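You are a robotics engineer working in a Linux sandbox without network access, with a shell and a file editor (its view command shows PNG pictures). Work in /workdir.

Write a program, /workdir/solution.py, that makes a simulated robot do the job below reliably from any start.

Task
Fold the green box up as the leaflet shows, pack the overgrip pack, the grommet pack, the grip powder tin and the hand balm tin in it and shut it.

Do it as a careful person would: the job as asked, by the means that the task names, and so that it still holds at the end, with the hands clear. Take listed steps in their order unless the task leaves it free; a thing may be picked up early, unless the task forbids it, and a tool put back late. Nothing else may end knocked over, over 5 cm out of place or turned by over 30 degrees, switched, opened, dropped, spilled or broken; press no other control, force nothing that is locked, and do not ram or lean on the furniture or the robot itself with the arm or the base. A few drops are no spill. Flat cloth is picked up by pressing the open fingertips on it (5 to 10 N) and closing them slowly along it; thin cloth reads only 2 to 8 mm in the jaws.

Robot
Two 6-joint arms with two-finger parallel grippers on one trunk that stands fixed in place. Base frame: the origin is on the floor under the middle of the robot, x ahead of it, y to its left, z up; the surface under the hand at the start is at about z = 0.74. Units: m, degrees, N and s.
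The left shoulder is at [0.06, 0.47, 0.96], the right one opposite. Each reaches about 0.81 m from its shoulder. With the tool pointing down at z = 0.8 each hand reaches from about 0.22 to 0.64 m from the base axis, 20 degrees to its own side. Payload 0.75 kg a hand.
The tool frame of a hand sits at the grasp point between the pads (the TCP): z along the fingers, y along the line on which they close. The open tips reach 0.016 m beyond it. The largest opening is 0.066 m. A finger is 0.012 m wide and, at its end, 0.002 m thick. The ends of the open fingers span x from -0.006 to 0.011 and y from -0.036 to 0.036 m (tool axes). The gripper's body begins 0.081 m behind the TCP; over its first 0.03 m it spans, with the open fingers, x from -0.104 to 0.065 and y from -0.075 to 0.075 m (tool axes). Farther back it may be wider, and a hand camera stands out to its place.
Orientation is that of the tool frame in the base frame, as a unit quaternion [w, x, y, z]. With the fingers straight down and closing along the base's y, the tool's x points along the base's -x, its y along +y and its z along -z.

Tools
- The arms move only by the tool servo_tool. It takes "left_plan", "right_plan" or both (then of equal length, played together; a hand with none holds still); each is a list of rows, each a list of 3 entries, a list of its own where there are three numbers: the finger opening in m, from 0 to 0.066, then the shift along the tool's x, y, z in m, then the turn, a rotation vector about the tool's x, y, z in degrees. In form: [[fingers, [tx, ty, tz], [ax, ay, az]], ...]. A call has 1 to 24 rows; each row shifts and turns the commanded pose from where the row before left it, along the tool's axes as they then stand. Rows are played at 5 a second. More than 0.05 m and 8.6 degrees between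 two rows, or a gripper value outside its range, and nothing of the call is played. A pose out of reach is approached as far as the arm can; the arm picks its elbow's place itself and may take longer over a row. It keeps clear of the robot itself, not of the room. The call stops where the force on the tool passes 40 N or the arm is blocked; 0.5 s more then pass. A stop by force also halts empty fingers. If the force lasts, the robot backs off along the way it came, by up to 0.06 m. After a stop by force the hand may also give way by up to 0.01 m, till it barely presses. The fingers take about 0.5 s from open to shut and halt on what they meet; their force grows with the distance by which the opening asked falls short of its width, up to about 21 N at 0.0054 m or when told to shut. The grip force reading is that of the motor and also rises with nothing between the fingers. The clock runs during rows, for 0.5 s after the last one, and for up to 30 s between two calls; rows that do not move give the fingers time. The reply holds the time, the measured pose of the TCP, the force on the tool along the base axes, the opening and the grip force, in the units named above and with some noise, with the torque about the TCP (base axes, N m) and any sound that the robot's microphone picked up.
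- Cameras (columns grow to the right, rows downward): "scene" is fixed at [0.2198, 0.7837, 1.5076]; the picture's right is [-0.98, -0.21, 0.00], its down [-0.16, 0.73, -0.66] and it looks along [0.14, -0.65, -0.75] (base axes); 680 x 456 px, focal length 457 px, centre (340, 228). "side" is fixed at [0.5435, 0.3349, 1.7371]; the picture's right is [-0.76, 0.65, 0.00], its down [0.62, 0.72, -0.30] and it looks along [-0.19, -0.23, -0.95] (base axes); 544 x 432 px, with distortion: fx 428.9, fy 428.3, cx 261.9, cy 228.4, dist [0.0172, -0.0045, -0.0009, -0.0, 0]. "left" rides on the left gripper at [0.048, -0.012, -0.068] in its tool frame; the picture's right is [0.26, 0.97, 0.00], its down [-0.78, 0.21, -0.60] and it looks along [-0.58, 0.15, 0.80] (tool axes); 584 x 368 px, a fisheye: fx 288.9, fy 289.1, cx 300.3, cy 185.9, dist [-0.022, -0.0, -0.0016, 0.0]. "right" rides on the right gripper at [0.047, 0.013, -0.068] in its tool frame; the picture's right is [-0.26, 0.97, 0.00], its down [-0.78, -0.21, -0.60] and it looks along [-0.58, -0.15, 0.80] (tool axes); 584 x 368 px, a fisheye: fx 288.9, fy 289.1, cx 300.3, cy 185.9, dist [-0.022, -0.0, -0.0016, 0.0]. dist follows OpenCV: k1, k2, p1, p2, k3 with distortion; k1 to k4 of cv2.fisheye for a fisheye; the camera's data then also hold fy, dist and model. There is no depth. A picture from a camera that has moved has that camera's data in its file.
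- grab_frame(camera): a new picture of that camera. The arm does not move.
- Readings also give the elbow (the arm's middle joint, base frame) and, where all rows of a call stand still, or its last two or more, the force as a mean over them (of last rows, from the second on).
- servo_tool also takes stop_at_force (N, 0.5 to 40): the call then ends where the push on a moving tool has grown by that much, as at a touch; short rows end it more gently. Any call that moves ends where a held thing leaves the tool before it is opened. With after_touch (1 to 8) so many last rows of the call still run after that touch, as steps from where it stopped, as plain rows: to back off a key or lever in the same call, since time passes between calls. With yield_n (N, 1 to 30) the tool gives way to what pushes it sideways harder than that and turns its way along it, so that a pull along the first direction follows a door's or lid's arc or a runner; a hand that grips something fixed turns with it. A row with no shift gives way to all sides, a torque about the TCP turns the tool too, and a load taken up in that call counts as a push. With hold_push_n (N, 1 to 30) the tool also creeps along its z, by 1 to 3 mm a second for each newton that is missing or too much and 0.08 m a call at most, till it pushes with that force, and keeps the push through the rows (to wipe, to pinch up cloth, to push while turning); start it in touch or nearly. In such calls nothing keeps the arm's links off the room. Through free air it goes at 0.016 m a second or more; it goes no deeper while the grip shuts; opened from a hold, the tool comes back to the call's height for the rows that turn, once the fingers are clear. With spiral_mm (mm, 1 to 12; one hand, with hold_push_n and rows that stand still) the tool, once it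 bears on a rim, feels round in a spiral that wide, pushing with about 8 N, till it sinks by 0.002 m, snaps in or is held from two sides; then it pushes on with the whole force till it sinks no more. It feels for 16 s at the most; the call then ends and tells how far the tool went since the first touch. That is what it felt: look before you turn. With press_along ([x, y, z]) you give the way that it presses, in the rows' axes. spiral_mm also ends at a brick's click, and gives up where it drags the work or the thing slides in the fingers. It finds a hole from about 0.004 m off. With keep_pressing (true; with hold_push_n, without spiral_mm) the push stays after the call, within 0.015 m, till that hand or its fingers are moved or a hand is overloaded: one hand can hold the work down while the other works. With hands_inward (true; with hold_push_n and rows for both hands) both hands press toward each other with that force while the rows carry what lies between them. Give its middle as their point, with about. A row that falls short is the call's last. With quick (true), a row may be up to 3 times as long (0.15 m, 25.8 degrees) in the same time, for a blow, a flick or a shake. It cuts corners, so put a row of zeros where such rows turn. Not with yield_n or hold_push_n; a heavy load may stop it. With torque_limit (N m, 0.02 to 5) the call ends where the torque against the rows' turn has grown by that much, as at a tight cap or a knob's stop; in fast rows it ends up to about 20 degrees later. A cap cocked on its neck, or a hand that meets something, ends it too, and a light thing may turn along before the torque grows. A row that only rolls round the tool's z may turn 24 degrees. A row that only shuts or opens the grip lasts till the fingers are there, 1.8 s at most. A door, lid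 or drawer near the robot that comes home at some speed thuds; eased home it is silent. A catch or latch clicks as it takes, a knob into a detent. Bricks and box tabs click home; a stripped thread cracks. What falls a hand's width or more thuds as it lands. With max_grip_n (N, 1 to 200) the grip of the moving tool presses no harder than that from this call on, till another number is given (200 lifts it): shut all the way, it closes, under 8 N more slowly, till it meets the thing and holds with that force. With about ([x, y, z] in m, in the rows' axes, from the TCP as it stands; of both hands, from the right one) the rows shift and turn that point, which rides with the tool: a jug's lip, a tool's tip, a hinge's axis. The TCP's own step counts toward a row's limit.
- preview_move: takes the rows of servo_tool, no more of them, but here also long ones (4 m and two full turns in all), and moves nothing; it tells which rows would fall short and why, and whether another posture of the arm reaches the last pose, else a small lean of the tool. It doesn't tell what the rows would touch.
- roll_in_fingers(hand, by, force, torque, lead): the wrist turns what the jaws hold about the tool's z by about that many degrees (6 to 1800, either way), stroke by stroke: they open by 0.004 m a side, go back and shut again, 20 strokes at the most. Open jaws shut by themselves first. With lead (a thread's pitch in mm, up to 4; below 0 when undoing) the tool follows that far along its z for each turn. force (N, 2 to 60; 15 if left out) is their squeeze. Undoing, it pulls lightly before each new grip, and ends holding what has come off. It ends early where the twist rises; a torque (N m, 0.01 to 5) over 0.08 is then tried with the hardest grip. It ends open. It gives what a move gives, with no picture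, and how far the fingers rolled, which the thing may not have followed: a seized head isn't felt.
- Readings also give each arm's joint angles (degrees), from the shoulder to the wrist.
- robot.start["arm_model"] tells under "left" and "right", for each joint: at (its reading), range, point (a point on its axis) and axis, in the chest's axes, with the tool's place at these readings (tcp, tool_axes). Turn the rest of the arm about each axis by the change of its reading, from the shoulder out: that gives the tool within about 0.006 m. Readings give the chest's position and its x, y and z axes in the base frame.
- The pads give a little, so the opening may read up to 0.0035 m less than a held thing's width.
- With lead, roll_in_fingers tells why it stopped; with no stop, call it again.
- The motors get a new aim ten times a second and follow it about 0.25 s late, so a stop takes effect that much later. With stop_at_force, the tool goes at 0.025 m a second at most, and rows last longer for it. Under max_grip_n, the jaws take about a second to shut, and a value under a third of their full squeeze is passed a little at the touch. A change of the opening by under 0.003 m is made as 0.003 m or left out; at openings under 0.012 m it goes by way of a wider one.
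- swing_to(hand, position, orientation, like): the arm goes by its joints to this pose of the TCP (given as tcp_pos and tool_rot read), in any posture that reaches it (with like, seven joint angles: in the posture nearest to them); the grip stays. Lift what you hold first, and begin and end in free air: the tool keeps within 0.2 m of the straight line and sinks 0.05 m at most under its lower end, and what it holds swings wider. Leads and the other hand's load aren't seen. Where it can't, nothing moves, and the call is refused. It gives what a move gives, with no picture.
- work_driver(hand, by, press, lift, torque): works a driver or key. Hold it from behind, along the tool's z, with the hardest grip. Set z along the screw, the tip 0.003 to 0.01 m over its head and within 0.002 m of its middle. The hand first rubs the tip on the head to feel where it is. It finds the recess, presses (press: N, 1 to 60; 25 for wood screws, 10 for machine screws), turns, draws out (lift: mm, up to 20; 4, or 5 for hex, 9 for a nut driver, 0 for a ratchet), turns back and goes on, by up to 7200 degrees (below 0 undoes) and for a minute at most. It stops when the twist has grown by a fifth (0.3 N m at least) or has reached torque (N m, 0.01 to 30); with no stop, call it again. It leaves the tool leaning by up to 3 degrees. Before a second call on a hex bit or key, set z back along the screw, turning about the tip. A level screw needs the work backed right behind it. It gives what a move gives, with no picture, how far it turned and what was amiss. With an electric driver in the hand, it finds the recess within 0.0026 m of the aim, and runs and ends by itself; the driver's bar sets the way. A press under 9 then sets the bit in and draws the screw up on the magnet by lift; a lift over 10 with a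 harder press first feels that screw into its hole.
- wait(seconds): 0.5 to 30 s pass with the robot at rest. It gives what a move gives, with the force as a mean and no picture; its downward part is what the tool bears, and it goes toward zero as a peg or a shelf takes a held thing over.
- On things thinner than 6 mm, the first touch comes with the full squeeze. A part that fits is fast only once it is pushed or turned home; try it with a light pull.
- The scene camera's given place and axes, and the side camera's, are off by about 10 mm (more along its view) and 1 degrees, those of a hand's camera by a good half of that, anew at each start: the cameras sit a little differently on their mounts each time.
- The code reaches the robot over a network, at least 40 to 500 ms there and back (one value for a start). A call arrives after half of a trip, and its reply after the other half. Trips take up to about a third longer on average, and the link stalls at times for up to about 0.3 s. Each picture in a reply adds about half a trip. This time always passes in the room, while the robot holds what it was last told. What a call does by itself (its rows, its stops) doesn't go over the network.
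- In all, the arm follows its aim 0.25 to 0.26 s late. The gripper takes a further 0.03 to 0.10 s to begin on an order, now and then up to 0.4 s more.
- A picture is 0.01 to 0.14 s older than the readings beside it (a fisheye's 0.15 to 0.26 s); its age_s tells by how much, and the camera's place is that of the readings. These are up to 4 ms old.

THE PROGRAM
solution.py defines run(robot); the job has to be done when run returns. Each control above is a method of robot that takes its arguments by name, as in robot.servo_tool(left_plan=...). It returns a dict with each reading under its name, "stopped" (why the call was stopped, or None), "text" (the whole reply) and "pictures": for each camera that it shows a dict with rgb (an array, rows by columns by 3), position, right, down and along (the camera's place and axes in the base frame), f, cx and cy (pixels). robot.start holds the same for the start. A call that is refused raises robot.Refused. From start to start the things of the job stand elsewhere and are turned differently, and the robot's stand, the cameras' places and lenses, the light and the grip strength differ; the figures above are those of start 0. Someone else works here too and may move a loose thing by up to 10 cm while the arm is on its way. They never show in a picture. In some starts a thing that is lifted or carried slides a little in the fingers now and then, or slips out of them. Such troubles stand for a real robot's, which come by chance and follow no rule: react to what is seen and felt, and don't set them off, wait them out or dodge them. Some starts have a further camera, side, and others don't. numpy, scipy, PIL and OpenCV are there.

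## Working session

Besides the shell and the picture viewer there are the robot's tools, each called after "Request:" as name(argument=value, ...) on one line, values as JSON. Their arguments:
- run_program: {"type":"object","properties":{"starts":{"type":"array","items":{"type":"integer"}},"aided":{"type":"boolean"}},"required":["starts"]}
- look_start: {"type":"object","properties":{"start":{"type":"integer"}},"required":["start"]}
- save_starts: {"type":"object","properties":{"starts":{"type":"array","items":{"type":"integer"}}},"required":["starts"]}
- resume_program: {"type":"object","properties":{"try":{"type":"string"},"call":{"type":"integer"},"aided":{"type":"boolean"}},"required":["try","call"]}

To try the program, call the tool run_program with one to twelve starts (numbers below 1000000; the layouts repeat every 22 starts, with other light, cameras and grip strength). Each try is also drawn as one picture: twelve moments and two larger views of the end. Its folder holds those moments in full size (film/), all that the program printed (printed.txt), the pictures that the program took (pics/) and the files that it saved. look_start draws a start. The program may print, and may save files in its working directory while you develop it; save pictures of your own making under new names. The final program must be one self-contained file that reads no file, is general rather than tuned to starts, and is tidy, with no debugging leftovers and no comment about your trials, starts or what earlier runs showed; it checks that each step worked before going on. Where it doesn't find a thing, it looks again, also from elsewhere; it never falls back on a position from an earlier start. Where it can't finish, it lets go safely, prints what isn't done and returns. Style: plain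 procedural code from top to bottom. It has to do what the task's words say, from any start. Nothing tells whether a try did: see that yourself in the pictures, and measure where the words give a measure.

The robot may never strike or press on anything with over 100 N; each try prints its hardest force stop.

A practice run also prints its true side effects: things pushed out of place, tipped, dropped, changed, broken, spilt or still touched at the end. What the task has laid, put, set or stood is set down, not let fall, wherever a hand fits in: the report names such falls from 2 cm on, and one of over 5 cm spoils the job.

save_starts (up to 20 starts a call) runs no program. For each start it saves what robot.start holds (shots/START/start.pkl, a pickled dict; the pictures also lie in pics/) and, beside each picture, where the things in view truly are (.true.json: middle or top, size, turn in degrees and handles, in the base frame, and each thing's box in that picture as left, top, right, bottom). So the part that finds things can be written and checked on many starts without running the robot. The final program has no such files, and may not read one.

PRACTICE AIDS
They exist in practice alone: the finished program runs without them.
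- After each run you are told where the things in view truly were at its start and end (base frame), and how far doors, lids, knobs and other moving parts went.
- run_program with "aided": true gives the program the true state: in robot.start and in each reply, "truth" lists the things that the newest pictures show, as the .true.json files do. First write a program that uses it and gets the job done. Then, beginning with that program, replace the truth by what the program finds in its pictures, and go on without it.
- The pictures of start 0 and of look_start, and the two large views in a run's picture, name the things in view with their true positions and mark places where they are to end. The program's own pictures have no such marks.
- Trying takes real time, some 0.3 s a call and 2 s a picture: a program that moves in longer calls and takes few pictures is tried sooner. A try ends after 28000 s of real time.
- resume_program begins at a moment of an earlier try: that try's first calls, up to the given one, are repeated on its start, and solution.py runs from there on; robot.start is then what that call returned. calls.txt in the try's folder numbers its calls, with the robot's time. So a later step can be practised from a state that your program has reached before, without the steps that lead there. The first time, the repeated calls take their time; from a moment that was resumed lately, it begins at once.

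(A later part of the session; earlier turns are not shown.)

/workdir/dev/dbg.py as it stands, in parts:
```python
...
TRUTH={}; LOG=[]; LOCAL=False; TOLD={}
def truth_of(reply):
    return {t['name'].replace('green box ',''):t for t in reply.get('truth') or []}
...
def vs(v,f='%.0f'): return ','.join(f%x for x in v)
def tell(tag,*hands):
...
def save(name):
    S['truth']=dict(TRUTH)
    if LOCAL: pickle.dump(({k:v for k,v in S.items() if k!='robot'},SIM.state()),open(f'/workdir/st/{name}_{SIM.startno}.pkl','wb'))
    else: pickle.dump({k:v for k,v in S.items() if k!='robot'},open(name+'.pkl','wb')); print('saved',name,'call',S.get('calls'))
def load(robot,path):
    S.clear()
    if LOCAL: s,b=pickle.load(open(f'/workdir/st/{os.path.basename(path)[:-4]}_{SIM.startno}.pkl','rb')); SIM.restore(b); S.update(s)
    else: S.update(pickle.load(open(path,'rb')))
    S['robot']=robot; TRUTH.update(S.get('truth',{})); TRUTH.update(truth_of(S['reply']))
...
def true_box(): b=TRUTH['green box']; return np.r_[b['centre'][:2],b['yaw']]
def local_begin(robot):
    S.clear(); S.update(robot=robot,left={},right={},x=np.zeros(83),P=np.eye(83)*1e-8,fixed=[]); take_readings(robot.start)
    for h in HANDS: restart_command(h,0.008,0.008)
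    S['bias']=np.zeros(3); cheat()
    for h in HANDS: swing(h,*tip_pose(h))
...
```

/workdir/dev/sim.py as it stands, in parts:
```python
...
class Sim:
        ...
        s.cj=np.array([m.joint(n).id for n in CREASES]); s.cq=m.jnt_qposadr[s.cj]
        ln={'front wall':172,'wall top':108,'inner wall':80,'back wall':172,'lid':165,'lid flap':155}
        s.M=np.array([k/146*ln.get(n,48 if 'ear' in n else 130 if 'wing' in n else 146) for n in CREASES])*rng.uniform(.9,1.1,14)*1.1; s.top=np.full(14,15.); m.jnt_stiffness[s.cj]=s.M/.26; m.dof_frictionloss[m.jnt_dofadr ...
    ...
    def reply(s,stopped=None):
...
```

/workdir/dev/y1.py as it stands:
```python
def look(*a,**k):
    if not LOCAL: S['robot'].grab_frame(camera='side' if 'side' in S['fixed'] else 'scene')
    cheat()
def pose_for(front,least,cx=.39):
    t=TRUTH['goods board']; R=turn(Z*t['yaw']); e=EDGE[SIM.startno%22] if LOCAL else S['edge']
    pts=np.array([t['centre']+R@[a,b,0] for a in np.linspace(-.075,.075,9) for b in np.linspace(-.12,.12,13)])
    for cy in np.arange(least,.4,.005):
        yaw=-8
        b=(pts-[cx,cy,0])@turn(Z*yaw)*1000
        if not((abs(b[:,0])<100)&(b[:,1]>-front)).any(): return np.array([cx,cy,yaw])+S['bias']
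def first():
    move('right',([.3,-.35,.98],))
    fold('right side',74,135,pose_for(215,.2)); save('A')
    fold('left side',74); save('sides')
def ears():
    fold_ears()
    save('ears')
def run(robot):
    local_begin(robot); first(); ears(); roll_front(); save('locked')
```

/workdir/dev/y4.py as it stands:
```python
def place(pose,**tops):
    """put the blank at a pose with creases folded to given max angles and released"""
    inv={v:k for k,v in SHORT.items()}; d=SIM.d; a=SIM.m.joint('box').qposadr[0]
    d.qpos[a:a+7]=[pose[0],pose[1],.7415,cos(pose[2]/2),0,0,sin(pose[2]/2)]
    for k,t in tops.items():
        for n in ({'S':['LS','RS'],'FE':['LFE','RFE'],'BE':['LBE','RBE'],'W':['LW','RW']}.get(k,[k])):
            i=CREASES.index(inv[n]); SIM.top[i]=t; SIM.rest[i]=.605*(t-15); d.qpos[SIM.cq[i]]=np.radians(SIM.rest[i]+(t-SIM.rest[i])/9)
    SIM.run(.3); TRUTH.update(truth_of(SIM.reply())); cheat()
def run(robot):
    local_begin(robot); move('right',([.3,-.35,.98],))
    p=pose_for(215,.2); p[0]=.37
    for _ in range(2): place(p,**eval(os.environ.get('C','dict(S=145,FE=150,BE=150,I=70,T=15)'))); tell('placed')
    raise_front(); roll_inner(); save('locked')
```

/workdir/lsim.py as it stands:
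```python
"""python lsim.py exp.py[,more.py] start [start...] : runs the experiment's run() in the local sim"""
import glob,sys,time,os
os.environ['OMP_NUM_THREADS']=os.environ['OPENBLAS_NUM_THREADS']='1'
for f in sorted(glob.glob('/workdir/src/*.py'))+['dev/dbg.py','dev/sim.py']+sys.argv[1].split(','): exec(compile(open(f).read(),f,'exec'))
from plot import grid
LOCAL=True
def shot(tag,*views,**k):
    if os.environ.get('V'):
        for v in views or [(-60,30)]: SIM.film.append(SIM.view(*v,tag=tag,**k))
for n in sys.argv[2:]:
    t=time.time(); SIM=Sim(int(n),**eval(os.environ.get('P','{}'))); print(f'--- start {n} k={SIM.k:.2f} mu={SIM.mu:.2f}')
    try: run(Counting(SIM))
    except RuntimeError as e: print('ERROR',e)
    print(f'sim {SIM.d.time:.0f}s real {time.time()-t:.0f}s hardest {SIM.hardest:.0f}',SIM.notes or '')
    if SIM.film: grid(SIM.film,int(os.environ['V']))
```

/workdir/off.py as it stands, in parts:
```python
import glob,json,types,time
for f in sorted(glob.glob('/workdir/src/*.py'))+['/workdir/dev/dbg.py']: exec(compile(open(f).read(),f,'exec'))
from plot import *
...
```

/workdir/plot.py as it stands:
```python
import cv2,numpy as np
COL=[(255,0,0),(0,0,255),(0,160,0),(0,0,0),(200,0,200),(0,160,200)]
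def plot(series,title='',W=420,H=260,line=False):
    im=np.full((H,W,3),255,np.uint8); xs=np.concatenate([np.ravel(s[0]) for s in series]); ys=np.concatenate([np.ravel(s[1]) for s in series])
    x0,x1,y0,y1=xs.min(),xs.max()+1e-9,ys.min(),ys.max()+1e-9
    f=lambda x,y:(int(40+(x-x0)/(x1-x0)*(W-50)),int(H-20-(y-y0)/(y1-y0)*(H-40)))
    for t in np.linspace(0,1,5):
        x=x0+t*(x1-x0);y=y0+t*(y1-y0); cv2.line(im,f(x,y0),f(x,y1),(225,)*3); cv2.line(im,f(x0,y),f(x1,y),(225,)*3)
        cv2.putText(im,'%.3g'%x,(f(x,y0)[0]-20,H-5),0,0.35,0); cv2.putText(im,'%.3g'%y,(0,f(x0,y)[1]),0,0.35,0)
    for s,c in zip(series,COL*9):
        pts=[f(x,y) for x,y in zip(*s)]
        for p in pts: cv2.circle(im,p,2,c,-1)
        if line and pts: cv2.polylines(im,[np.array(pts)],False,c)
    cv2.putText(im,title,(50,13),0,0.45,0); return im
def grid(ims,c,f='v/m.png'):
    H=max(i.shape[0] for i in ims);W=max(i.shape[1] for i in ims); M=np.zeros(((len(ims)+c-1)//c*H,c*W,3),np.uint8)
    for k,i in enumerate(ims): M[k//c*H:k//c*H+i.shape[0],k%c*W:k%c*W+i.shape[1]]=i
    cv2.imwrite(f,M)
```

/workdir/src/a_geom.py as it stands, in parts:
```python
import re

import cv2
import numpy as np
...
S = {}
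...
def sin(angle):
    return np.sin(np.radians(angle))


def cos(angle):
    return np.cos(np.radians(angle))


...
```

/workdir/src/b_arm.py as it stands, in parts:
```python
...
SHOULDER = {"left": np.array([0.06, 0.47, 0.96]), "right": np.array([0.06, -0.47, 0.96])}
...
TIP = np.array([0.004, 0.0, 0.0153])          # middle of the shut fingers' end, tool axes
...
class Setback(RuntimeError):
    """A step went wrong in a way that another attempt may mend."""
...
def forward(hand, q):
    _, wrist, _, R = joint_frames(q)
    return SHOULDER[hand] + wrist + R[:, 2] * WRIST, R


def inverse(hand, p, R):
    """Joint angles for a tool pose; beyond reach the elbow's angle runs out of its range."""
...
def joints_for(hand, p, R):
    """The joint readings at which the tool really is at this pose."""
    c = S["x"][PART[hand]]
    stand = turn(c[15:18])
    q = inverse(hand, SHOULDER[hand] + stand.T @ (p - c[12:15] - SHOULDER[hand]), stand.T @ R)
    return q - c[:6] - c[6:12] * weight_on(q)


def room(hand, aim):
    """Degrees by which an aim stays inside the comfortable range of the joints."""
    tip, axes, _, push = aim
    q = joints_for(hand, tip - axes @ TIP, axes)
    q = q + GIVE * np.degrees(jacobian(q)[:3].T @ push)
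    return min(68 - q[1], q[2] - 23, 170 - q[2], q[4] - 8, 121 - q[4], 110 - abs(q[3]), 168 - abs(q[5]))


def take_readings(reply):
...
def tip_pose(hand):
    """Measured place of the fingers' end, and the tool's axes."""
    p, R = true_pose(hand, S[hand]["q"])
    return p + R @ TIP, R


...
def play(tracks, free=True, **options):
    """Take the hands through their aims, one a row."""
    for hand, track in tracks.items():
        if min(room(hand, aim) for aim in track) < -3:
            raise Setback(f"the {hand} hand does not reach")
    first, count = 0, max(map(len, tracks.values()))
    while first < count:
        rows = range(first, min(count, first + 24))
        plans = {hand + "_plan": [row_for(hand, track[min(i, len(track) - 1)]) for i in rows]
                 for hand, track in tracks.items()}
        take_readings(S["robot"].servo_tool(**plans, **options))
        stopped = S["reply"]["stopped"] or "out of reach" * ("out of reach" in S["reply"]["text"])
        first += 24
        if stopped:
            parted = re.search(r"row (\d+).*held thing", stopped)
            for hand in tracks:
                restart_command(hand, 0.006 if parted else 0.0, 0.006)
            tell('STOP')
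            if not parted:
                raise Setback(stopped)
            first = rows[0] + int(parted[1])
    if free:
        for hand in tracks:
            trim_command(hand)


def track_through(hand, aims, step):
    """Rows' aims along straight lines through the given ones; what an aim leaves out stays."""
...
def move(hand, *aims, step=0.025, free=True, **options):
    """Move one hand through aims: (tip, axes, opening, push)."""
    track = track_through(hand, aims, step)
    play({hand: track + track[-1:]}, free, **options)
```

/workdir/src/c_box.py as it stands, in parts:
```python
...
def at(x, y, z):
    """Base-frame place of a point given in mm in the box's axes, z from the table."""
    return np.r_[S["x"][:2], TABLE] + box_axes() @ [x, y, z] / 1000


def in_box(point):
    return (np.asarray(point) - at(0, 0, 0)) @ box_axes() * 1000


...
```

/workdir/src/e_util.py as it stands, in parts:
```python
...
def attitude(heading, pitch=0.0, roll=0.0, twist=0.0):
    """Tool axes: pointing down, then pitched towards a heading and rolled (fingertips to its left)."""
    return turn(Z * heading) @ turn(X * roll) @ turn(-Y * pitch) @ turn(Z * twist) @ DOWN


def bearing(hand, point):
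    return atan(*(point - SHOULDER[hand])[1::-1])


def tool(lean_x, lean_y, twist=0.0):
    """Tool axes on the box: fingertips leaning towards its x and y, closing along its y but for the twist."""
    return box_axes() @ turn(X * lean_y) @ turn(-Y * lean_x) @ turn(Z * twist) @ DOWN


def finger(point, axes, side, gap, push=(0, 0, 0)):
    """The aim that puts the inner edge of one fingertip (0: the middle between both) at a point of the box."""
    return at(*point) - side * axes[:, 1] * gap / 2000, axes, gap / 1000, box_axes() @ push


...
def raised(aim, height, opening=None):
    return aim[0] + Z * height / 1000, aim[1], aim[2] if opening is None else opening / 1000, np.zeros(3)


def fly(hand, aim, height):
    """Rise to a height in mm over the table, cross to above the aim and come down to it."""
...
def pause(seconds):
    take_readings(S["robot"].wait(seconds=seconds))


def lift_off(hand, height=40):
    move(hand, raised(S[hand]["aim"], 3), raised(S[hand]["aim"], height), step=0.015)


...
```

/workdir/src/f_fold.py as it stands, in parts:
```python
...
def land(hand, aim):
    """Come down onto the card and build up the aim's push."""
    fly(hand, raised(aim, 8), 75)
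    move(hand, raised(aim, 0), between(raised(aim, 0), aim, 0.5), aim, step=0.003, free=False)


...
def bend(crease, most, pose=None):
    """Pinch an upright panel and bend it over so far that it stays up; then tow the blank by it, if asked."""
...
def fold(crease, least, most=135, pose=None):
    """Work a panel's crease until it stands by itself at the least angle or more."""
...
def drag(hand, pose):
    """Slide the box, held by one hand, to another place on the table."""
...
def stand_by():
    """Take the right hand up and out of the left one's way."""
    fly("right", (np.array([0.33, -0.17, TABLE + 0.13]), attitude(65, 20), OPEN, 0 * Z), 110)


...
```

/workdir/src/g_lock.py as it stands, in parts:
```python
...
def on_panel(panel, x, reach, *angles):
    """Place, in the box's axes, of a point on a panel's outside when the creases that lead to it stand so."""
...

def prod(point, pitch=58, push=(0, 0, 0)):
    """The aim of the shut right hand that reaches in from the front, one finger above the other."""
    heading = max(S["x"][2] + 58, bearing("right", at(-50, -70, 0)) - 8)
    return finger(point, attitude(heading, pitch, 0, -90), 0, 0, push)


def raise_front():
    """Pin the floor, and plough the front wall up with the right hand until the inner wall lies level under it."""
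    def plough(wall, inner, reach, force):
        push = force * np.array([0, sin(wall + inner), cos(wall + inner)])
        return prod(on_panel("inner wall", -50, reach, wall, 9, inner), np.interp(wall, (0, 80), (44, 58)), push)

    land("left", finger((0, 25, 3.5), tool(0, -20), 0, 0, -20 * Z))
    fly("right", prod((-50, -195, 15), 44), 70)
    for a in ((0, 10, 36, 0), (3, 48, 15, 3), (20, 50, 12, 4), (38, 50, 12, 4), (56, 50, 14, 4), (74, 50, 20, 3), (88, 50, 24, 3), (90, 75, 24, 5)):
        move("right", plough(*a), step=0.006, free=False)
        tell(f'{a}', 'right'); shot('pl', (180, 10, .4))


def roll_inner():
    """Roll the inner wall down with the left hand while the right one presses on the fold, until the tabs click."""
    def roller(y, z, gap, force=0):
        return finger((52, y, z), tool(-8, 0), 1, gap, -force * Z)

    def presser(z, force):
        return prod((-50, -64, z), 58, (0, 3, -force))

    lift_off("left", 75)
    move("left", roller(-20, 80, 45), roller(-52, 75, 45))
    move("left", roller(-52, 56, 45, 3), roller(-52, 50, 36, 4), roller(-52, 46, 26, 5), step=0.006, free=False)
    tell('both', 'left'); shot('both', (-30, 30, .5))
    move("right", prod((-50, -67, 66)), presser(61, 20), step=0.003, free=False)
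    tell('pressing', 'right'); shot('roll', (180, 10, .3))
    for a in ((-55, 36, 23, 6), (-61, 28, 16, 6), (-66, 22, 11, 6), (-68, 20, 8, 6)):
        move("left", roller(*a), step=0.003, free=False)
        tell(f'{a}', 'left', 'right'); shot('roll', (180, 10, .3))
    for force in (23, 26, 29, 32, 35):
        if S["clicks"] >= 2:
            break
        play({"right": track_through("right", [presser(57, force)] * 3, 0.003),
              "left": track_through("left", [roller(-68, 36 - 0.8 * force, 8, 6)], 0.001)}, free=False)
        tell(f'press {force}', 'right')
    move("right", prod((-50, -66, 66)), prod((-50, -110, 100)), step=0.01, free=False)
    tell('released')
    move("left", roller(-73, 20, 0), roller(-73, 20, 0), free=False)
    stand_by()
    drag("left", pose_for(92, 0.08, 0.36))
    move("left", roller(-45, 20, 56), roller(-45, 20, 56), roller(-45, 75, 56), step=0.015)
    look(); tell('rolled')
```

View /workdir/v/m.png

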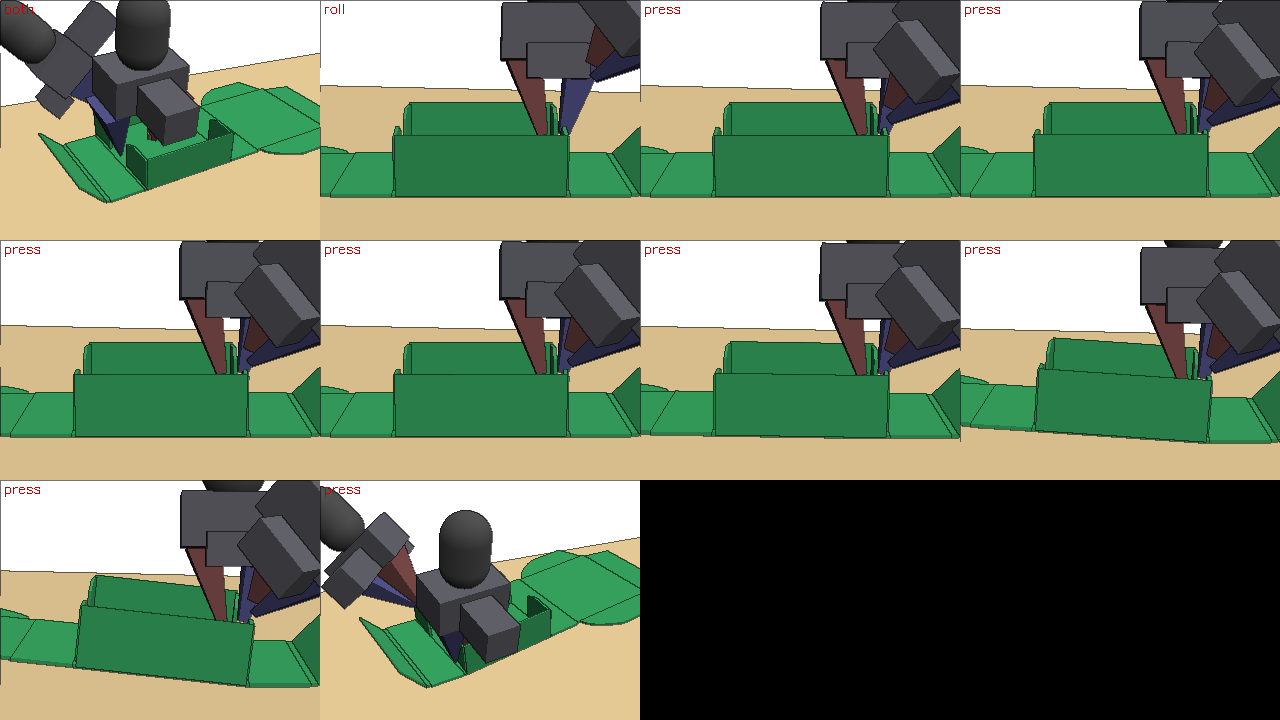

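```bash
cd /workdir; python - <<'E'
s=open('/workdir/src/b_arm.py').read()
s=s.replace('''            raise Setback(f"the {hand} hand does not reach")''','''            tell_reach(hand, track)
            raise Setback(f"the {hand} hand does not reach")''')
open('/workdir/src/b_arm.py','w').write(s)
open('/workdir/dev/dbg.py','a').write('''def tell_reach(h,track):
    a=min(track,key=lambda a:room(h,a)); print('REACH',h,vs(in_box(a[0])),'q',vs(joints_for(h,a[0]-a[1]@TIP,a[1])))
''')
s=open('/workdir/lsim.py').read()
s=s.replace("LOCAL=True\n","LOCAL=True\nos.system('rm -f /workdir/v/m.png')\n")
open('/workdir/lsim.py','w').write(s)
E
python lsim.py dev/y1.py,dev/y4.py 2 0 | cut -c1-210
```

```text
--- start 2 k=0.14 mu=0.41
[8] placed: I=28 LS=70 RS=70 LFE=69 LBE=68 RFE=69 RBE=69 x=369 y=285 yaw=-8  
[8] placed: T=1 I=37 LS=86 RS=86 LFE=89 LBE=89 RFE=89 RBE=89 x=370  
REACH right -50,-195,15 q 69,46,90,-88,5,-177
ERROR the right hand does not reach
sim 20s real 3s hardest 20 
--- start 0 k=0.17 mu=0.41
[8] placed: I=28 LS=70 RS=70 LFE=71 LBE=70 RFE=70 RBE=69 x=369 y=199 yaw=-8  
[8] placed: T=1 I=37 LS=86 RS=86 LFE=89 LBE=89 RFE=89 RBE=89  
REACH right -48,-210,77 q 66,27,118,-149,15,-103
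ERROR the right hand does not reach
sim 15s real 3s hardest 29 
```

```bash
cd /workdir; python - <<'E'
s=open('/workdir/src/g_lock.py').read()
a=s.index('def prod('); b=s.index('def raise_front')
s=s[:a]+'''def prod(point, push=(0, 0, 0)):
    """The aim of the shut right hand that reaches in from the front, one finger above the other."""
    span = np.linalg.norm((at(*point) - SHOULDER["right"])[:2])
    pitch = np.interp(span, (0.53, 0.6, 0.66, 0.74), (30, 34, 43, 56))
    return finger(point, attitude(bearing("right", at(*point)) - 4, pitch, 0, -90), 0, 0, push)


'''+s[b:]
s=s.replace("np.interp(wall, (0, 80), (44, 58)), push)","push)").replace("prod((-50, -195, 15), 44)","prod((-50, -195, 15))").replace("prod((-50, -64, z), 58, (0, 3, -force))","prod((-50, -67, z), (0, 3, -force))").replace("prod((-50, -67, 66)), presser(61, 20)","prod((-50, -69, 66)), presser(62, 20)")
open('/workdir/src/g_lock.py','w').write(s)
E
cat > dev/t.py <<'E'
def run(robot):
    local_begin(robot)
    for z in (15,60,100):
        print(z,[(d,max([p for p in range(0,70) if 12<(q:=inverse('right',SHOULDER['right']+[d,0,z/1000-.22]-attitude(0,p)@TIP,attitude(0,p)))[4] and abs(q[3])<10]+[0]),min([p for p in range(0,70) if room('right',(SHOULDER['right']+[d,0,z/1000-.22],attitude(0,p),0,-25*Z*(z==60)))>0]+[99])) for d in (.5,.53,.56,.6,.63,.66,.7,.74,.77)])
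E
python lsim.py dev/t.py 0; V=5 python lsim.py dev/y1.py,dev/y4.py 2 0 | cut -c1-210
```

```text
--- start 0 k=0.17 mu=0.41
15 [(0.5, 27, 0), (0.53, 29, 0), (0.56, 32, 0), (0.6, 36, 2), (0.63, 39, 11), (0.66, 42, 19), (0.7, 46, 32), (0.74, 52, 53), (0.77, 58, 99)]
60 [(0.5, 31, 0), (0.53, 33, 0), (0.56, 35, 0), (0.6, 39, 3), (0.63, 41, 11), (0.66, 44, 19), (0.7, 49, 32), (0.74, 54, 50), (0.77, 59, 99)]
100 [(0.5, 35, 0), (0.53, 37, 0), (0.56, 39, 0), (0.6, 42, 3), (0.63, 44, 11), (0.66, 47, 19), (0.7, 51, 30), (0.74, 56, 42), (0.77, 61, 56)]
sim 5s real 3s hardest 0 
--- start 2 k=0.14 mu=0.41
[8] placed: I=28 LS=70 RS=70 LFE=69 LBE=68 RFE=69 RBE=69 x=369 y=285 yaw=-8  
[8] placed: T=1 I=37 LS=86 RS=86 LFE=89 LBE=89 RFE=89 RBE=89 x=370  
[23] (0, 10, 36, 0): I=40 |r miss 0,-1,0 g-2/16 |floor/L1:19 floor/L-1:1 I/R1:1  
[25] (3, 48, 15, 3): F=4 T=7 I=62 |r miss -0,3,3 g-2/15 |floor/L1:19 floor/L-1:1 I/R1:3  
[27] (20, 50, 12, 4): F=15 T=9 |r miss -0,-0,-1 g-2/15 |floor/L1:20 floor/L-1:2 I/R1:4  
[28] (38, 50, 12, 4): F=32 |r miss -1,-0,-0 g-2/15 |floor/L1:20 floor/L-1:2 I/R1:3  
[30] (56, 50, 14, 4): F=47 I=66 |r miss -1,-1,-1 g-2/16 |floor/L1:20 floor/L-1:2 I/R1:3  
[32] (74, 50, 20, 3): F=64 |r miss -0,0,-1 g-2/16 |floor/L1:20 floor/L-1:2 I/R-1:3  
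[34] (88, 50, 24, 3): F=60 T=12 I=84 |r miss -1,-1,-2 g-2/16 |floor/L1:20 floor/L-1:1 I/R-1:2  
[36] (90, 75, 24, 5): F=27 T=8 I=95 |r miss -0,-2,-5 g-2/15 |floor/L1:19 floor/L-1:1 I/R-1:2  
[43] both: F=29 T=10 I=126 y=292 |l miss -1,-1,-1 g26/0 |I/L-1:2  
[45] pressing: F=21 I=143 LS=87 LFE=87 |r miss -1,-10,-30 g-2/15 |I/R-1:2  
[47] (-55, 36, 23, 6): I=145 |l miss -2,2,-4 g23/0 |r miss -1,-10,-32 g-2/15 |I/R-1:2  
[49] (-61, 28, 16, 6): I=151 |l miss -1,2,-3 g17/0 |r miss -1,-12,-37 g-2/16 |I/L-1:2  
[50] (-66, 22, 11, 6): T=12 I=155 RFE=88 |l miss -1,2,-2 g11/0 |r miss -1,-12,-37 g-2/16 |I/L-1:3 F/I:6  
[52] (-68, 20, 8, 6): RFE=85 y=290 |l miss 1,1,-1 g8/0 |r miss -1,-12,-37 g-2/16 |I/L-1:3 F/I:7  
[53] press 23: T=16 x=371 |r miss -1,-14,-40 g-2/15 |I/L-1:1 I/R-1:3 F/I:12  
[55] press 26: F=16 T=24 y=289 |r miss -1,-16,-47 g-2/15 |I/R-1:3 F/I:13  
[56] press 29: F=11 T=25 RFE=89 y=287 tilt=11 |r miss -2,-19,-51 g-2/14 |I/R-1:11 F/I:16  
[57] press 32:  |r miss -2,-19,-51 g-2/14 |I/R1:3 I/R-1:13 F/I:23  
[59] press 35: x=370 |r miss -2,-19,-51 g-2/14 |I/R1:4 I/R-1:14 F/I:27  
[61] released: F=19 T=14 I=145 RS=85 RFE=99 x=373 y=278 yaw=-10 tilt=0  
[73] rolled: F=23 T=4 I=78 RS=80 RFE=85 LW=1 x=371 y=168 yaw=-14 !!{'board/front wall': (1.0)}  
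sim 73s real 11s hardest 21 
--- start 0 k=0.17 mu=0.41
[8] placed: I=28 LS=70 RS=70 LFE=71 LBE=70 RFE=70 RBE=69 x=369 y=199 yaw=-8  
[8] placed: T=1 I=37 LS=86 RS=86 LFE=89 LBE=89 RFE=89 RBE=89  
[22] (0, 10, 36, 0): T=3 I=49 |r miss 1,-0,0 g-2/16 |floor/L1:23 floor/L-1:5 I/R1:2  
[24] (3, 48, 15, 3): F=4 T=10 I=70 |r miss 0,2,3 g-2/15 |floor/L1:23 floor/L-1:5 I/R1:3  
[26] (20, 50, 12, 4): F=18 I=65 |r miss 0,-1,1 g-2/15 |floor/L1:23 floor/L-1:5 I/R1:4  
[28] (38, 50, 12, 4): F=33 T=11 I=67 |r miss 0,1,2 g-2/15 |floor/L1:23 floor/L-1:5 I/R1:4  
[29] (56, 50, 14, 4): F=47 I=68 |r miss 0,0,-0 g-2/15 |floor/L1:23 floor/L-1:5 I/R1:3  
[31] (74, 50, 20, 3): F=52 T=12 I=79 |r miss -0,1,-1 g-2/16 |floor/L1:23 floor/L-1:5 I/R-1:2  
[33] (88, 50, 24, 3): F=23 T=-0 I=42 |r miss -1,-1,-3 g-2/16 |floor/L1:24 floor/L-1:5  
[35] (90, 75, 24, 5):  |r miss -2,-2,-8 g-2/16 |floor/L1:23 floor/L-1:5  
[42] both:  |l miss -2,1,-4 g26/0 |  
[45] pressing: F=15 LS=90 LFE=82 |r miss -1,-5,-13 g-2/14 |LFE/R-1:14 F/LFE:10  
[46] (-55, 36, 23, 6):  |l miss -2,2,-5 g23/0 |r miss -5,-4,-14 g-2/14 |LFE/R-1:14 F/LFE:10  
[48] (-61, 28, 16, 6): F=13 RFE=92 x=368 tilt=2 |l miss -2,1,-4 g17/0 |r miss -8,-3,-14 g-2/14 |LFE/R-1:13 F/LFE:10  
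[50] (-66, 22, 11, 6): RFE=96 tilt=4 |l miss -2,2,-5 g11/0 |r miss -8,-3,-15 g-2/14 |L-1/RFE:1 LFE/R-1:12 F/LFE:8  
[51] (-68, 20, 8, 6): RFE=99 |l miss -2,1,-4 g8/0 |r miss -8,-3,-15 g-2/14 |L-1/RFE:1 LFE/R-1:12 F/LFE:8  
[52] press 23: F=8 x=367 y=201 tilt=8 |r miss -9,-2,-13 g-2/14 |L1/RFE:1 L-1/RFE:3 LFE/R-1:18 F/LFE:13  
[54] press 26: F=13 RFE=93 tilt=13 |r miss -5,-3,-15 g-3/13 |L1/RFE:1 L-1/RFE:3 LFE/R-1:20 F/LFE:14  
[55] press 29: F=16 tilt=16 |r miss -3,-5,-16 g-3/12 |L1/RFE:9 L-1/RFE:11 LFE/R-1:23 F/LFE:13  
[57] press 32: F=17 yaw=-7 |r miss -1,-6,-17 g-3/12 |L1/RFE:15 L-1/RFE:12 LFE/R-1:25 F/LFE:14  
[58] press 35: RFE=91 |r miss -0,-6,-17 g-3/12 |L1/RFE:17 L-1/RFE:14 LFE/R-1:28 F/LFE:15  
[60] released: I=41 LS=86 LFE=73 RFE=89 x=361 y=196 yaw=-3 tilt=0  
REACH left 52,-73,20 q -52,74,18,-6,93,-44
ERROR the left hand does not reach
sim 66s real 10s hardest 37 
```

```bash
cd /workdir; sed -i "s/'wall top':108,'inner wall':80,/'wall top':160,'inner wall':132,/" dev/sim.py; python - <<'E'
s=open('/workdir/src/g_lock.py').read()
s=s.replace("(0.53, 0.6, 0.66, 0.74), (30, 34, 43, 56)","(0.5, 0.6, 0.66, 0.74), (27, 36, 44, 55)")
a=s.index("    for a in ((0, 10, 36, 0)"); b=s.index("def roll_inner")
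s=s[:a]+'''    stages = ((0, 10, 36, 0), (3, 44, 15, 2), (20, 48, 11, 3), (38, 48, 11, 3), (56, 48, 11, 3), (74, 48, 13, 3), (86, 50, 20, 3), (90, 75, 22, 5))
    move("right", *[plough(*stage) for stage in stages], step=0.006, free=False)
    tell('roof', 'right'); shot('pl', (180, 10, .4))


'''+s[b:]
open('/workdir/src/g_lock.py','w').write(s)
E
V=4 python lsim.py dev/y1.py,dev/y4.py 2 0 | grep -v placed | cut -c1-190
```

```text
--- start 2 k=0.14 mu=0.41
[29] roof: F=90 T=12 I=66 |r miss 1,0,0 g-2/15 |floor/L1:19 floor/L-1:1 I/R-1:6 F/LFE:1 F/RFE:1  
[36] both: F=85 I=114 LS=87 RS=87 |l miss -0,-3,3 g27/2 |I/L1:7 F/L-1:2 L-1/T:1 I/R-1:4 I/LFE:2 I/RFE:2  
[39] pressing: F=88 I=115 |r miss -0,-1,-1 g-3/14 |I/L1:5 F/L-1:1 I/R-1:16  
[41] (-55, 36, 23, 6): F=89 I=131 |l miss -0,-0,1 g24/3 |r miss -1,-0,-1 g-3/13 |I/L1:7 F/L-1:3 I/R-1:16 F/LFE:2 F/RFE:2 I/LFE:5 I/RFE:5  
[42] (-61, 28, 16, 6): T=28 I=133 tilt=5 |l miss 0,-2,3 g19/7 |r miss -1,-0,-2 g-3/13 |I/L1:9 F/L-1:9 I/R-1:15 F/LFE:11 F/RFE:11 I/LFE:14 I/RFE:17  
[44] (-66, 22, 11, 6): T=48 I=127 B=-2 LS=89 RS=89 x=369 |l miss -0,-3,2 g13/8 |r miss -1,-0,-4 g-3/13 |I/L1:8 F/L-1:10 R-1/T:15 F/LFE:18 F/RFE:10 I/LFE:17 I/RFE:19  
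[45] (-68, 20, 8, 6): T=56 I=123 |l miss 0,-3,2 g11/12 |r miss -1,-1,-4 g-3/14 |I/L1:15 F/L-1:11 R-1/T:14 F/LFE:13 F/RFE:11 I/LFE:13 I/RFE:21  
[47] press 23: T=58 I=122 x=367 yaw=-6 |r miss -1,1,1 g-3/13 |I/L1:16 F/L-1:10 R-1/T:17 F/LFE:2 F/RFE:4 I/LFE:10 I/RFE:6  
[48] press 26: T=60 I=120 Lid=-1 |r miss -1,1,0 g-3/12 |I/L1:15 F/L-1:13 R-1/T:20 F/LFE:1 F/RFE:3 I/LFE:8 I/RFE:6  
[50] press 29: T=63 I=117 B=-1 tilt=7 |r miss -1,0,-0 g-3/12 |I/L1:15 F/L-1:16 R-1/T:23 I/LFE:5 I/RFE:5  
[51] press 32: T=73 I=108 |r miss -1,-0,-1 g-3/12 |I/L1:18 F/L-1:17 R-1/T:25 F/LFE:1 F/RFE:1 RFE/T:1 I/LFE:7 I/RFE:7  
[52] press 35: T=93 I=88 LS=90 RS=90 |r miss -2,-1,-3 g-3/11 |I/L1:16 F/L-1:14 R-1/T:34 F/LFE:1 F/RFE:1 RFE/T:1 I/LFE:8 I/RFE:8  [['heard: click, click']]
[55] released: T=91 I=90 x=366 y=282 tilt=0  
[66] rolled: Lid=0 x=360 y=165 yaw=-8  
sim 66s real 12s hardest 34 
--- start 0 k=0.17 mu=0.41
[28] roof: F=90 T=12 I=67 |r miss 0,-1,-2 g-2/15 |floor/L1:23 floor/L-1:5 I/R-1:6 F/LFE:2 F/RFE:2  
[35] both: I=115 |l miss -1,-0,-0 g27/2 |I/L1:6 F/L-1:3  
[38] pressing:  |r miss -0,1,-4 g-3/14 |I/L1:5 F/L-1:2 I/R-1:18  
[40] (-55, 36, 23, 6): T=14 I=129 y=201 |l miss -2,0,-0 g25/6 |r miss -0,2,-5 g-3/13 |I/L1:10 F/L-1:7 I/R-1:16 F/LFE:3 F/RFE:4 LFE/T:4 RFE/T:5 I/LFE:14 I/RFE:16  
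[42] (-61, 28, 16, 6): T=36 I=126 LS=87 RS=87 tilt=3 |l miss -1,-2,0 g19/7 |r miss -1,1,-7 g-3/13 |I/L1:8 F/L-1:8 I/R-1:15 F/LFE:3 F/RFE:3 LFE/T:8 RFE/T:11 I/LFE:15 I/RFE:19  
[43] (-66, 22, 11, 6): T=50 I=124 x=366 y=198 yaw=-6 |l miss -2,-3,-0 g13/7 |r miss -1,1,-8 g-3/14 |I/L1:6 F/L-1:9 R-1/T:7 I/R-1:7 F/LFE:2 F/RFE:1 LFE/T:7 RFE/T:10 I/LFE:17 I/RFE:9  
[44] (-68, 20, 8, 6): T=54 I=125 x=365 |l miss -2,-4,-2 g10/9 |r miss -1,1,-9 g-2/14 |I/L1:7 F/L-1:11 R-1/T:10 I/R-1:3 F/LFE:6 F/RFE:6 LFE/T:11 RFE/T:14 I/LFE:19 I/RFE:23  
[46] press 23: T=59 I=120 LS=89 RS=89 |r miss -2,2,-5 g-3/13 |I/L1:10 F/L-1:9 R-1/T:19 F/LFE:1 F/RFE:4 LFE/T:1 RFE/T:4 I/LFE:6 I/RFE:12  
[47] press 26: T=64 I=116 |r miss -2,2,-6 g-3/12 |I/L1:11 F/L-1:11 R-1/T:25 LFE/T:1 RFE/T:1 I/LFE:7 I/RFE:7  
[49] press 29: T=67 I=113 tilt=5 |r miss -1,1,-6 g-3/12 |I/L1:12 F/L-1:13 R-1/T:24 I/LFE:7 I/RFE:7  
[50] press 32: T=93 I=88 B=-1 LS=90 RS=90 |r miss -2,0,-8 g-3/12 |I/L1:13 F/L-1:11 R-1/T:31 F/LFE:1 F/RFE:2 LFE/T:1 RFE/T:5 I/LFE:6 I/RFE:6  [['heard: click, click']]
[53] released: T=91 I=90 B=0 x=361 y=194 yaw=-3 tilt=0  
REACH left 52,-73,20 q -52,74,18,-6,93,-44
ERROR the left hand does not reach
sim 58s real 11s hardest 31 
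```

```bash
cd /workdir; python - <<'E'
s=open('/workdir/src/g_lock.py').read()
s=s.replace("at(*point)) - 4, pitch","at(*point)) - 10, pitch")
a=s.index("def roll_inner")
s=s[:a]+'''def roll_inner():
    """Roll the inner wall down with the left hand, then press on the fold with the right one until the tabs click."""
    def roller(y, z, gap, force=0):
        return finger((40, y, z), tool(8, 0), 1, gap, -force * Z)

    lift_off("left", 75)
    move("left", roller(-20, 80, 45), roller(-52, 75, 45))
    move("left", roller(-52, 54, 45, 4), step=0.006, free=False)
    tell('both', 'left'); shot('both', (-30, 30, .5))
    move("right", prod((-50, -58, 76)), prod((-55, -80, 85)))
    move("left", *[roller(*a, 6) for a in ((-52, 46, 34), (-55, 36, 24), (-61, 28, 16), (-66, 20, 11), (-68, 13, 8))], step=0.003, free=False)
    tell('rolled', 'left'); shot('roll', (180, 10, .3))
    S["x"][:2] = at(0, in_box(tip_pose("left")[0])[1] + 73, 0)[:2]
    move("right", prod((-50, -68, 76)), prod((-50, -68, 66)), step=0.008)
    for force in (20, 25, 29, 33, 37):
        if S["clicks"] >= 2:
            break
        play({"right": track_through("right", [prod((-50, -68, 59), (0, force / 5, -force))] * 4, 0.002),
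              "left": track_through("left", [roller(-68, 18 - 0.3 * force, 8, 6)], 0.001)}, free=False)
        tell(f'press {force}', 'right')
    move("right", prod((-50, -68, 66)), prod((-50, -110, 100)), step=0.01, free=False)
    tell('released')
    move("left", roller(-73, 13, 0), roller(-73, 13, 0), free=False)
    stand_by()
    drag("left", pose_for(92, 0.11, 0.36))
    move("left", roller(-45, 15, 56), roller(-45, 15, 56), roller(-45, 75, 56), step=0.015)
    look(); tell('rolled')


'''
open('/workdir/src/g_lock.py','w').write(s)
E
python lsim.py dev/y1.py,dev/y4.py 2 0 | grep -v placed | cut -c1-190
```

```text
--- start 2 k=0.14 mu=0.41
[29] roof: F=90 T=12 I=66 |r miss 1,0,0 g-2/15 |floor/L1:19 floor/L-1:1 I/R-1:6 F/LFE:1 F/RFE:1  
[35] both: F=89 I=97 |l miss -1,-1,2 g45/0 |I/L1:7 I/R-1:1  
[41] rolled: F=90 T=54 I=125 LS=89 RS=89 |l miss -1,-1,-1 g9/7 |I/L1:5 F/L-1:7 F/LFE:1 F/RFE:10 I/LFE:7 I/RFE:7  
[45] press 20: T=66 I=114 y=286 |r miss 0,-1,-0 g-2/14 |I/L1:9 F/L-1:8 R1/T:3 R-1/T:17 F/LFE:3 F/RFE:1 I/LFE:2 I/RFE:1  
[47] press 25: T=73 I=108 |r miss 0,-1,-1 g-2/14 |I/L1:10 F/L-1:7 R1/T:5 R-1/T:16 I/LFE:2 I/RFE:2  
[49] press 29: T=92 I=89 |r miss -0,-2,-3 g-2/14 |I/L1:10 F/L-1:10 R1/T:10 R-1/T:19 F/LFE:2 F/RFE:2 I/LFE:2 I/RFE:4  [['heard: click, click']]
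[51] released:   
[63] rolled: T=90 x=359 y=165  
sim 63s real 12s hardest 29 
--- start 0 k=0.17 mu=0.41
[28] roof: F=90 T=12 I=67 |r miss 0,-1,-2 g-2/15 |floor/L1:23 floor/L-1:5 I/R-1:6 F/LFE:1 F/RFE:1  
[35] both: F=86 I=99 |l miss 2,2,0 g45/0 |I/R1:1 I/R-1:5 !!{'left fisheye/right palm': (30.3), 'left fisheye/right finger1': (20.9)}  
[41] rolled: F=90 T=54 I=126 LS=89 RS=90 x=367 y=198 |l miss -2,-5,-3 g9/7 |I/L1:7 F/L-1:7 F/LFE:14 F/RFE:9 I/LFE:17 I/RFE:10 !!{'left fisheye/right finger1': (8.7)}  
[45] press 20: T=67 I=113 |r miss -1,-2,-2 g-2/14 |I/L1:9 F/L-1:8 R1/T:5 R-1/T:17 I/LFE:2 I/RFE:2  
[46] STOP: T=92 I=89 force [['heard: click, click']]
ERROR force
sim 46s real 9s hardest 43 
```

```bash
cd /workdir; python - <<'E'
s=open('/workdir/src/g_lock.py').read()
s=s.replace("(40, y, z), tool(8, 0)","(52, y, z), tool(-5, 0)").replace("((-50,","((-56,").replace('wall", -50,','wall", -56,').replace("(-55, -80, 85)","(-60, -80, 85)")
s=s.replace('''        play({"right": track_through("right", [prod((-56, -68, 59), (0, force / 5, -force))] * 4, 0.002),
              "left": track_through("left", [roller(-68, 18 - 0.3 * force, 8, 6)], 0.001)}, free=False)
''','''        with suppress(Setback):
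            play({"right": track_through("right", [prod((-56, -68, 59), (0, force / 5, -force))] * 4, 0.002),
                  "left": track_through("left", [roller(-68, 18 - 0.3 * force, 8, 6)], 0.001)}, free=False)
''')
open('/workdir/src/g_lock.py','w').write(s)
s=open('/workdir/src/a_geom.py').read()
s=s.replace("import re\n","import re\nfrom contextlib import suppress\n")
open('/workdir/src/a_geom.py','w').write(s)
E
cat > src/i_shut.py <<'E'
# ---------------------------------------------------------------- the lid

def shut_lid():
    """Hold the box with the right hand, bring back wall and lid over with the left, and tuck the flap in."""
    def pusher(point, push=(0, 0, 0), gap=0, lean=42):
        return finger(point, tool(0, -lean), -1, gap, push)

    def on_flap(wall, lid, flap, reach):
        facing = wall + lid + flap - 20
        return pusher(on_panel("lid flap", 0, reach, wall, lid, flap), 2.5 * np.array([0, -sin(facing), cos(facing)]))

    def on_lid(wall, lid, reach, gap=0):
        facing = wall + lid - 10
        return pusher(on_panel("lid", 0, reach, wall, lid), (1 + 200 / reach) * np.array([0, -sin(facing), cos(facing)]), gap, 36)

    def guide(lid, flap, reach=29, force=5):
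        return prod(on_panel("lid flap", -35, reach, 90, lid, flap), (0, force, -force / 4))

    land("right", prod((-56, -69, 57), (0, 3, -22)))
    fly("left", pusher((0, 318, 18)), 90)
    for aim in (on_flap(0, 0, 78, 18), on_flap(10, 8, 74, 18), on_flap(30, 10, 68, 18), on_flap(55, 10, 65, 16), on_flap(72, 10, 62, 10),
                on_lid(74, 10, 130), on_lid(84, 12, 85), on_lid(90, 20, 45), on_lid(90, 35, 36), on_lid(90, 50, 36)):
        move("left", aim, step=0.008, free=False)
        tell('lid', 'left'); shot('lid', (180, 10, .6), at_=(0, .08, .08))
    move("right", prod((-56, -69, 64)), prod((-50, -125, 75)), step=0.008, free=False)
    move("left", on_lid(90, 63, 36, 42), step=0.003, free=False)
    tell('lid', 'left'); shot('lid', (180, 10, .4))
    move("right", prod((-35, -115, 125)), raised(guide(63, 50, force=0), 8))
    for a in ((63, 70), (64, 88), (66, 106), (71, 106), (75, 106, 27)):
        play({"right": track_through("right", [guide(*a)] * 2, 0.004), "left": track_through("left", [on_lid(90, a[0], 36, 42)], 0.001)}, free=False)
        tell(f'{a}', 'right'); shot('flap', (180, 10, .4))
    move("right", prod((-35, -85, 72)), prod((-35, -90, 110)), prod((-20, -45, 108)), step=0.01, free=False)
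    tell('let go', 'left')
    move("right", prod((-20, -55, 57), (0, 0, -10)), step=0.005, free=False)
    pause(3)
    tell('pressed', 'right'); shot('flap', (180, 10, .4))
    lift_off("left", 80)
    lift_off("right", 80)
    look(); tell('shut'); shot('flap', (180, 10, .4))


E
cat > dev/y5.py <<'E'
def run(robot):
    load(robot,'locked.pkl')
    for c in ('right lid wing','left lid wing'): fold(c,86,156)
    fold('lid flap',50,0); save('wings')
E
cat > dev/y6.py <<'E'
def run(robot):
    load(robot,'wings.pkl'); shut_lid()
E
python lsim.py dev/y1.py,dev/y4.py 0 | grep -v placed | cut -c1-190 | tail -7; V=4 python lsim.py dev/y1.py,dev/y5.py 0 | cut -c1-190
```

```text
[41] rolled: T=53 I=126 LS=89 RS=89 y=202 |l miss -1,-0,-2 g9/7 |I/L1:7 F/L-1:8 F/LFE:8 F/RFE:9 LFE/T:7 RFE/T:1 I/LFE:17 I/RFE:11  
[45] press 20: T=67 I=113 x=368 |r miss 0,-2,-2 g-2/14 |I/L1:7 F/L-1:10 R1/T:5 R-1/T:17 LFE/T:1 RFE/T:1 I/LFE:1 I/RFE:1  
[46] press 25: T=76 I=105 |r miss 0,-2,-3 g-2/14 |I/L1:8 F/L-1:10 R1/T:6 R-1/T:18 LFE/T:1 RFE/T:1 I/LFE:4 I/RFE:4  
[48] press 29: T=92 I=89 RS=90 |r miss 0,-3,-5 g-2/14 |I/L1:9 F/L-1:11 R1/T:13 R-1/T:26 F/LFE:7 F/RFE:7 LFE/T:1 RFE/T:1 I/LFE:3 I/RFE:3  [['heard: click, click']]
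[50] released:   
[62] rolled: T=90 x=359 y=110  
sim 62s real 11s hardest 39 
--- start 0 k=0.17 mu=0.41
[75] rocked: F=90 T=90 I=90 LS=90 RS=90 LFE=90 LBE=89 RFE=90 RBE=89 x=358 y=110 yaw=-7 |l miss 1,1,-1 g47/8 |L-1/Lid:21 LFE/T:2 RFE/T:2  
[80] rest:   
[91] rocked: RW=13 |l miss 1,2,-1 g47/9 |L-1/Lid:24 LFE/T:2 RFE/T:2  
[96] rest:   
[108] rocked: RW=56 x=356 y=108 |l miss 2,1,-0 g46/3 |L1/RW:7 L-1/Lid:18 LFE/T:2 RFE/T:2  
[113] rest: RW=27 yaw=-6  
[126] upright: RW=102 x=354 y=107 |l miss 2,0,-1 g10/3 |L1/RW:4 L-1/Lid:16 LFE/T:2 RFE/T:2  
[134] STOP: RW=105 x=351 yaw=-4 force 
force
[140] rest: RW=57 x=343 y=102 yaw=-0  
[153] upright: RW=104 |l miss 2,-0,-0 g11/1 |L1/RW:6 L-1/Lid:17 LFE/T:2 RFE/T:2  
[167] bent: RW=101 x=329 y=98 yaw=6 |l miss -0,2,-3 g13/1 |L1/RW:3 L-1/Lid:3 LFE/T:2 RFE/T:2  
[172] rest: LW=1 RW=70 x=342 y=106 yaw=2  
[186] bent: RW=101 x=325 y=102 yaw=9 |l miss -3,2,-3 g13/1 |L1/RW:2 L-1/Lid:1 L-1/RW:1 LFE/T:1 RFE/T:1  
[191] rest: RW=73 x=343 y=110 yaw=6  
[205] bent: RW=101 x=330 y=105 yaw=12 |l miss -2,3,-3 g13/0 |L1/RW:2 L-1/Lid:2 LFE/T:1 RFE/T:1  
[210] rest: RW=75 x=345 y=115 yaw=8  
[224] bent: LBE=88 RW=101 x=330 y=108 yaw=15 |l miss -3,3,-3 g13/0 |L1/RW:1 L-1/Lid:2 LFE/T:1 RFE/T:1  
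[229] rest: RW=77 x=345 y=117 yaw=11  
[243] bent: RW=101 x=332 y=111 yaw=17 |l miss -2,3,-3 g12/0 |L1/RW:1 L-1/Lid:3 LFE/T:1 RFE/T:1  
[248] rest: RW=78 x=348 y=122 yaw=13  
ERROR the right lid wing does not come up
sim 248s real 28s hardest 42 
```

```bash
cd /workdir; cat > dev/t.py <<'E'
def run(robot):
    load(robot,'locked.pkl')
    for _ in range(2): place(true_box(),W=104)
    old=Sim.run; n=[0]
    def run2(s,T,goal=None):
        old(s,T,goal); n[0]+=1
        if n[0]%3==0 and in_box(forward('left',s.qc['left'])[0])[2]<60 and n[0]<62: TRUTH.update(truth_of(s.reply())); take_readings(s.reply()); tell(str(n[0]),'left'); shot(str(n[0]),(90,10,.3),at_=(.05,.2,.05))
    Sim.run=run2
    bend('right lid wing',156)
E
V=4 python lsim.py dev/y1.py,dev/y4.py,dev/t.py 0 | sed 's/miss [^ ]*//; s/.FE.T:.//g' | cut -c1-150
```

```text
--- start 0 k=0.17 mu=0.41
[68] 21: F=90 T=90 I=90 LS=90 RS=90 LFE=90 LBE=89 RFE=90 RBE=89 LW=59 RW=59 x=359 y=110 yaw=-8 |l  g41/0 |   
[70] 30: RW=84 x=357 |l  g6/19 |L1/RW:20 L-1/RW:24    
[71] 33: RW=96 |l  g6/19 |L1/RW:21 L-1/RW:24    
[71] 36: RW=118 x=359 |l  g6/19 |L1/RW:18 L-1/RW:17    
[72] 39: x=355 y=108 yaw=-3 |l  g7/3 |L1/RW:5 L-1/RW:2    
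[73] 42: RW=104 x=347 yaw=-1 |l  g12/0 |L1/RW:2 L-1/Lid:4    
[78] 45: RW=102 |l  g12/1 |L1/RW:2 L-1/Lid:7    
[78] bent:  |l  g12/1 |L1/RW:2 L-1/Lid:7    
[79] 48: RW=105 x=342 y=109 yaw=-4 tilt=2 |l  g10/2 |L1/RW:3 L-1/RW:3    
[80] 51: RW=126 x=344 y=112 yaw=-7 tilt=6 |l  g3/19 |L1/RW:21 L-1/Lid:9 L-1/RW:27    
[81] 57: RW=99 x=358 tilt=9 |l  g3/19 |L1/RW:22 L-1/RW:22    
[81] 60: RW=86 x=364 |l  g3/19 |L1/RW:21 L-1/RW:21    
sim 84s real 4s hardest 39 
```

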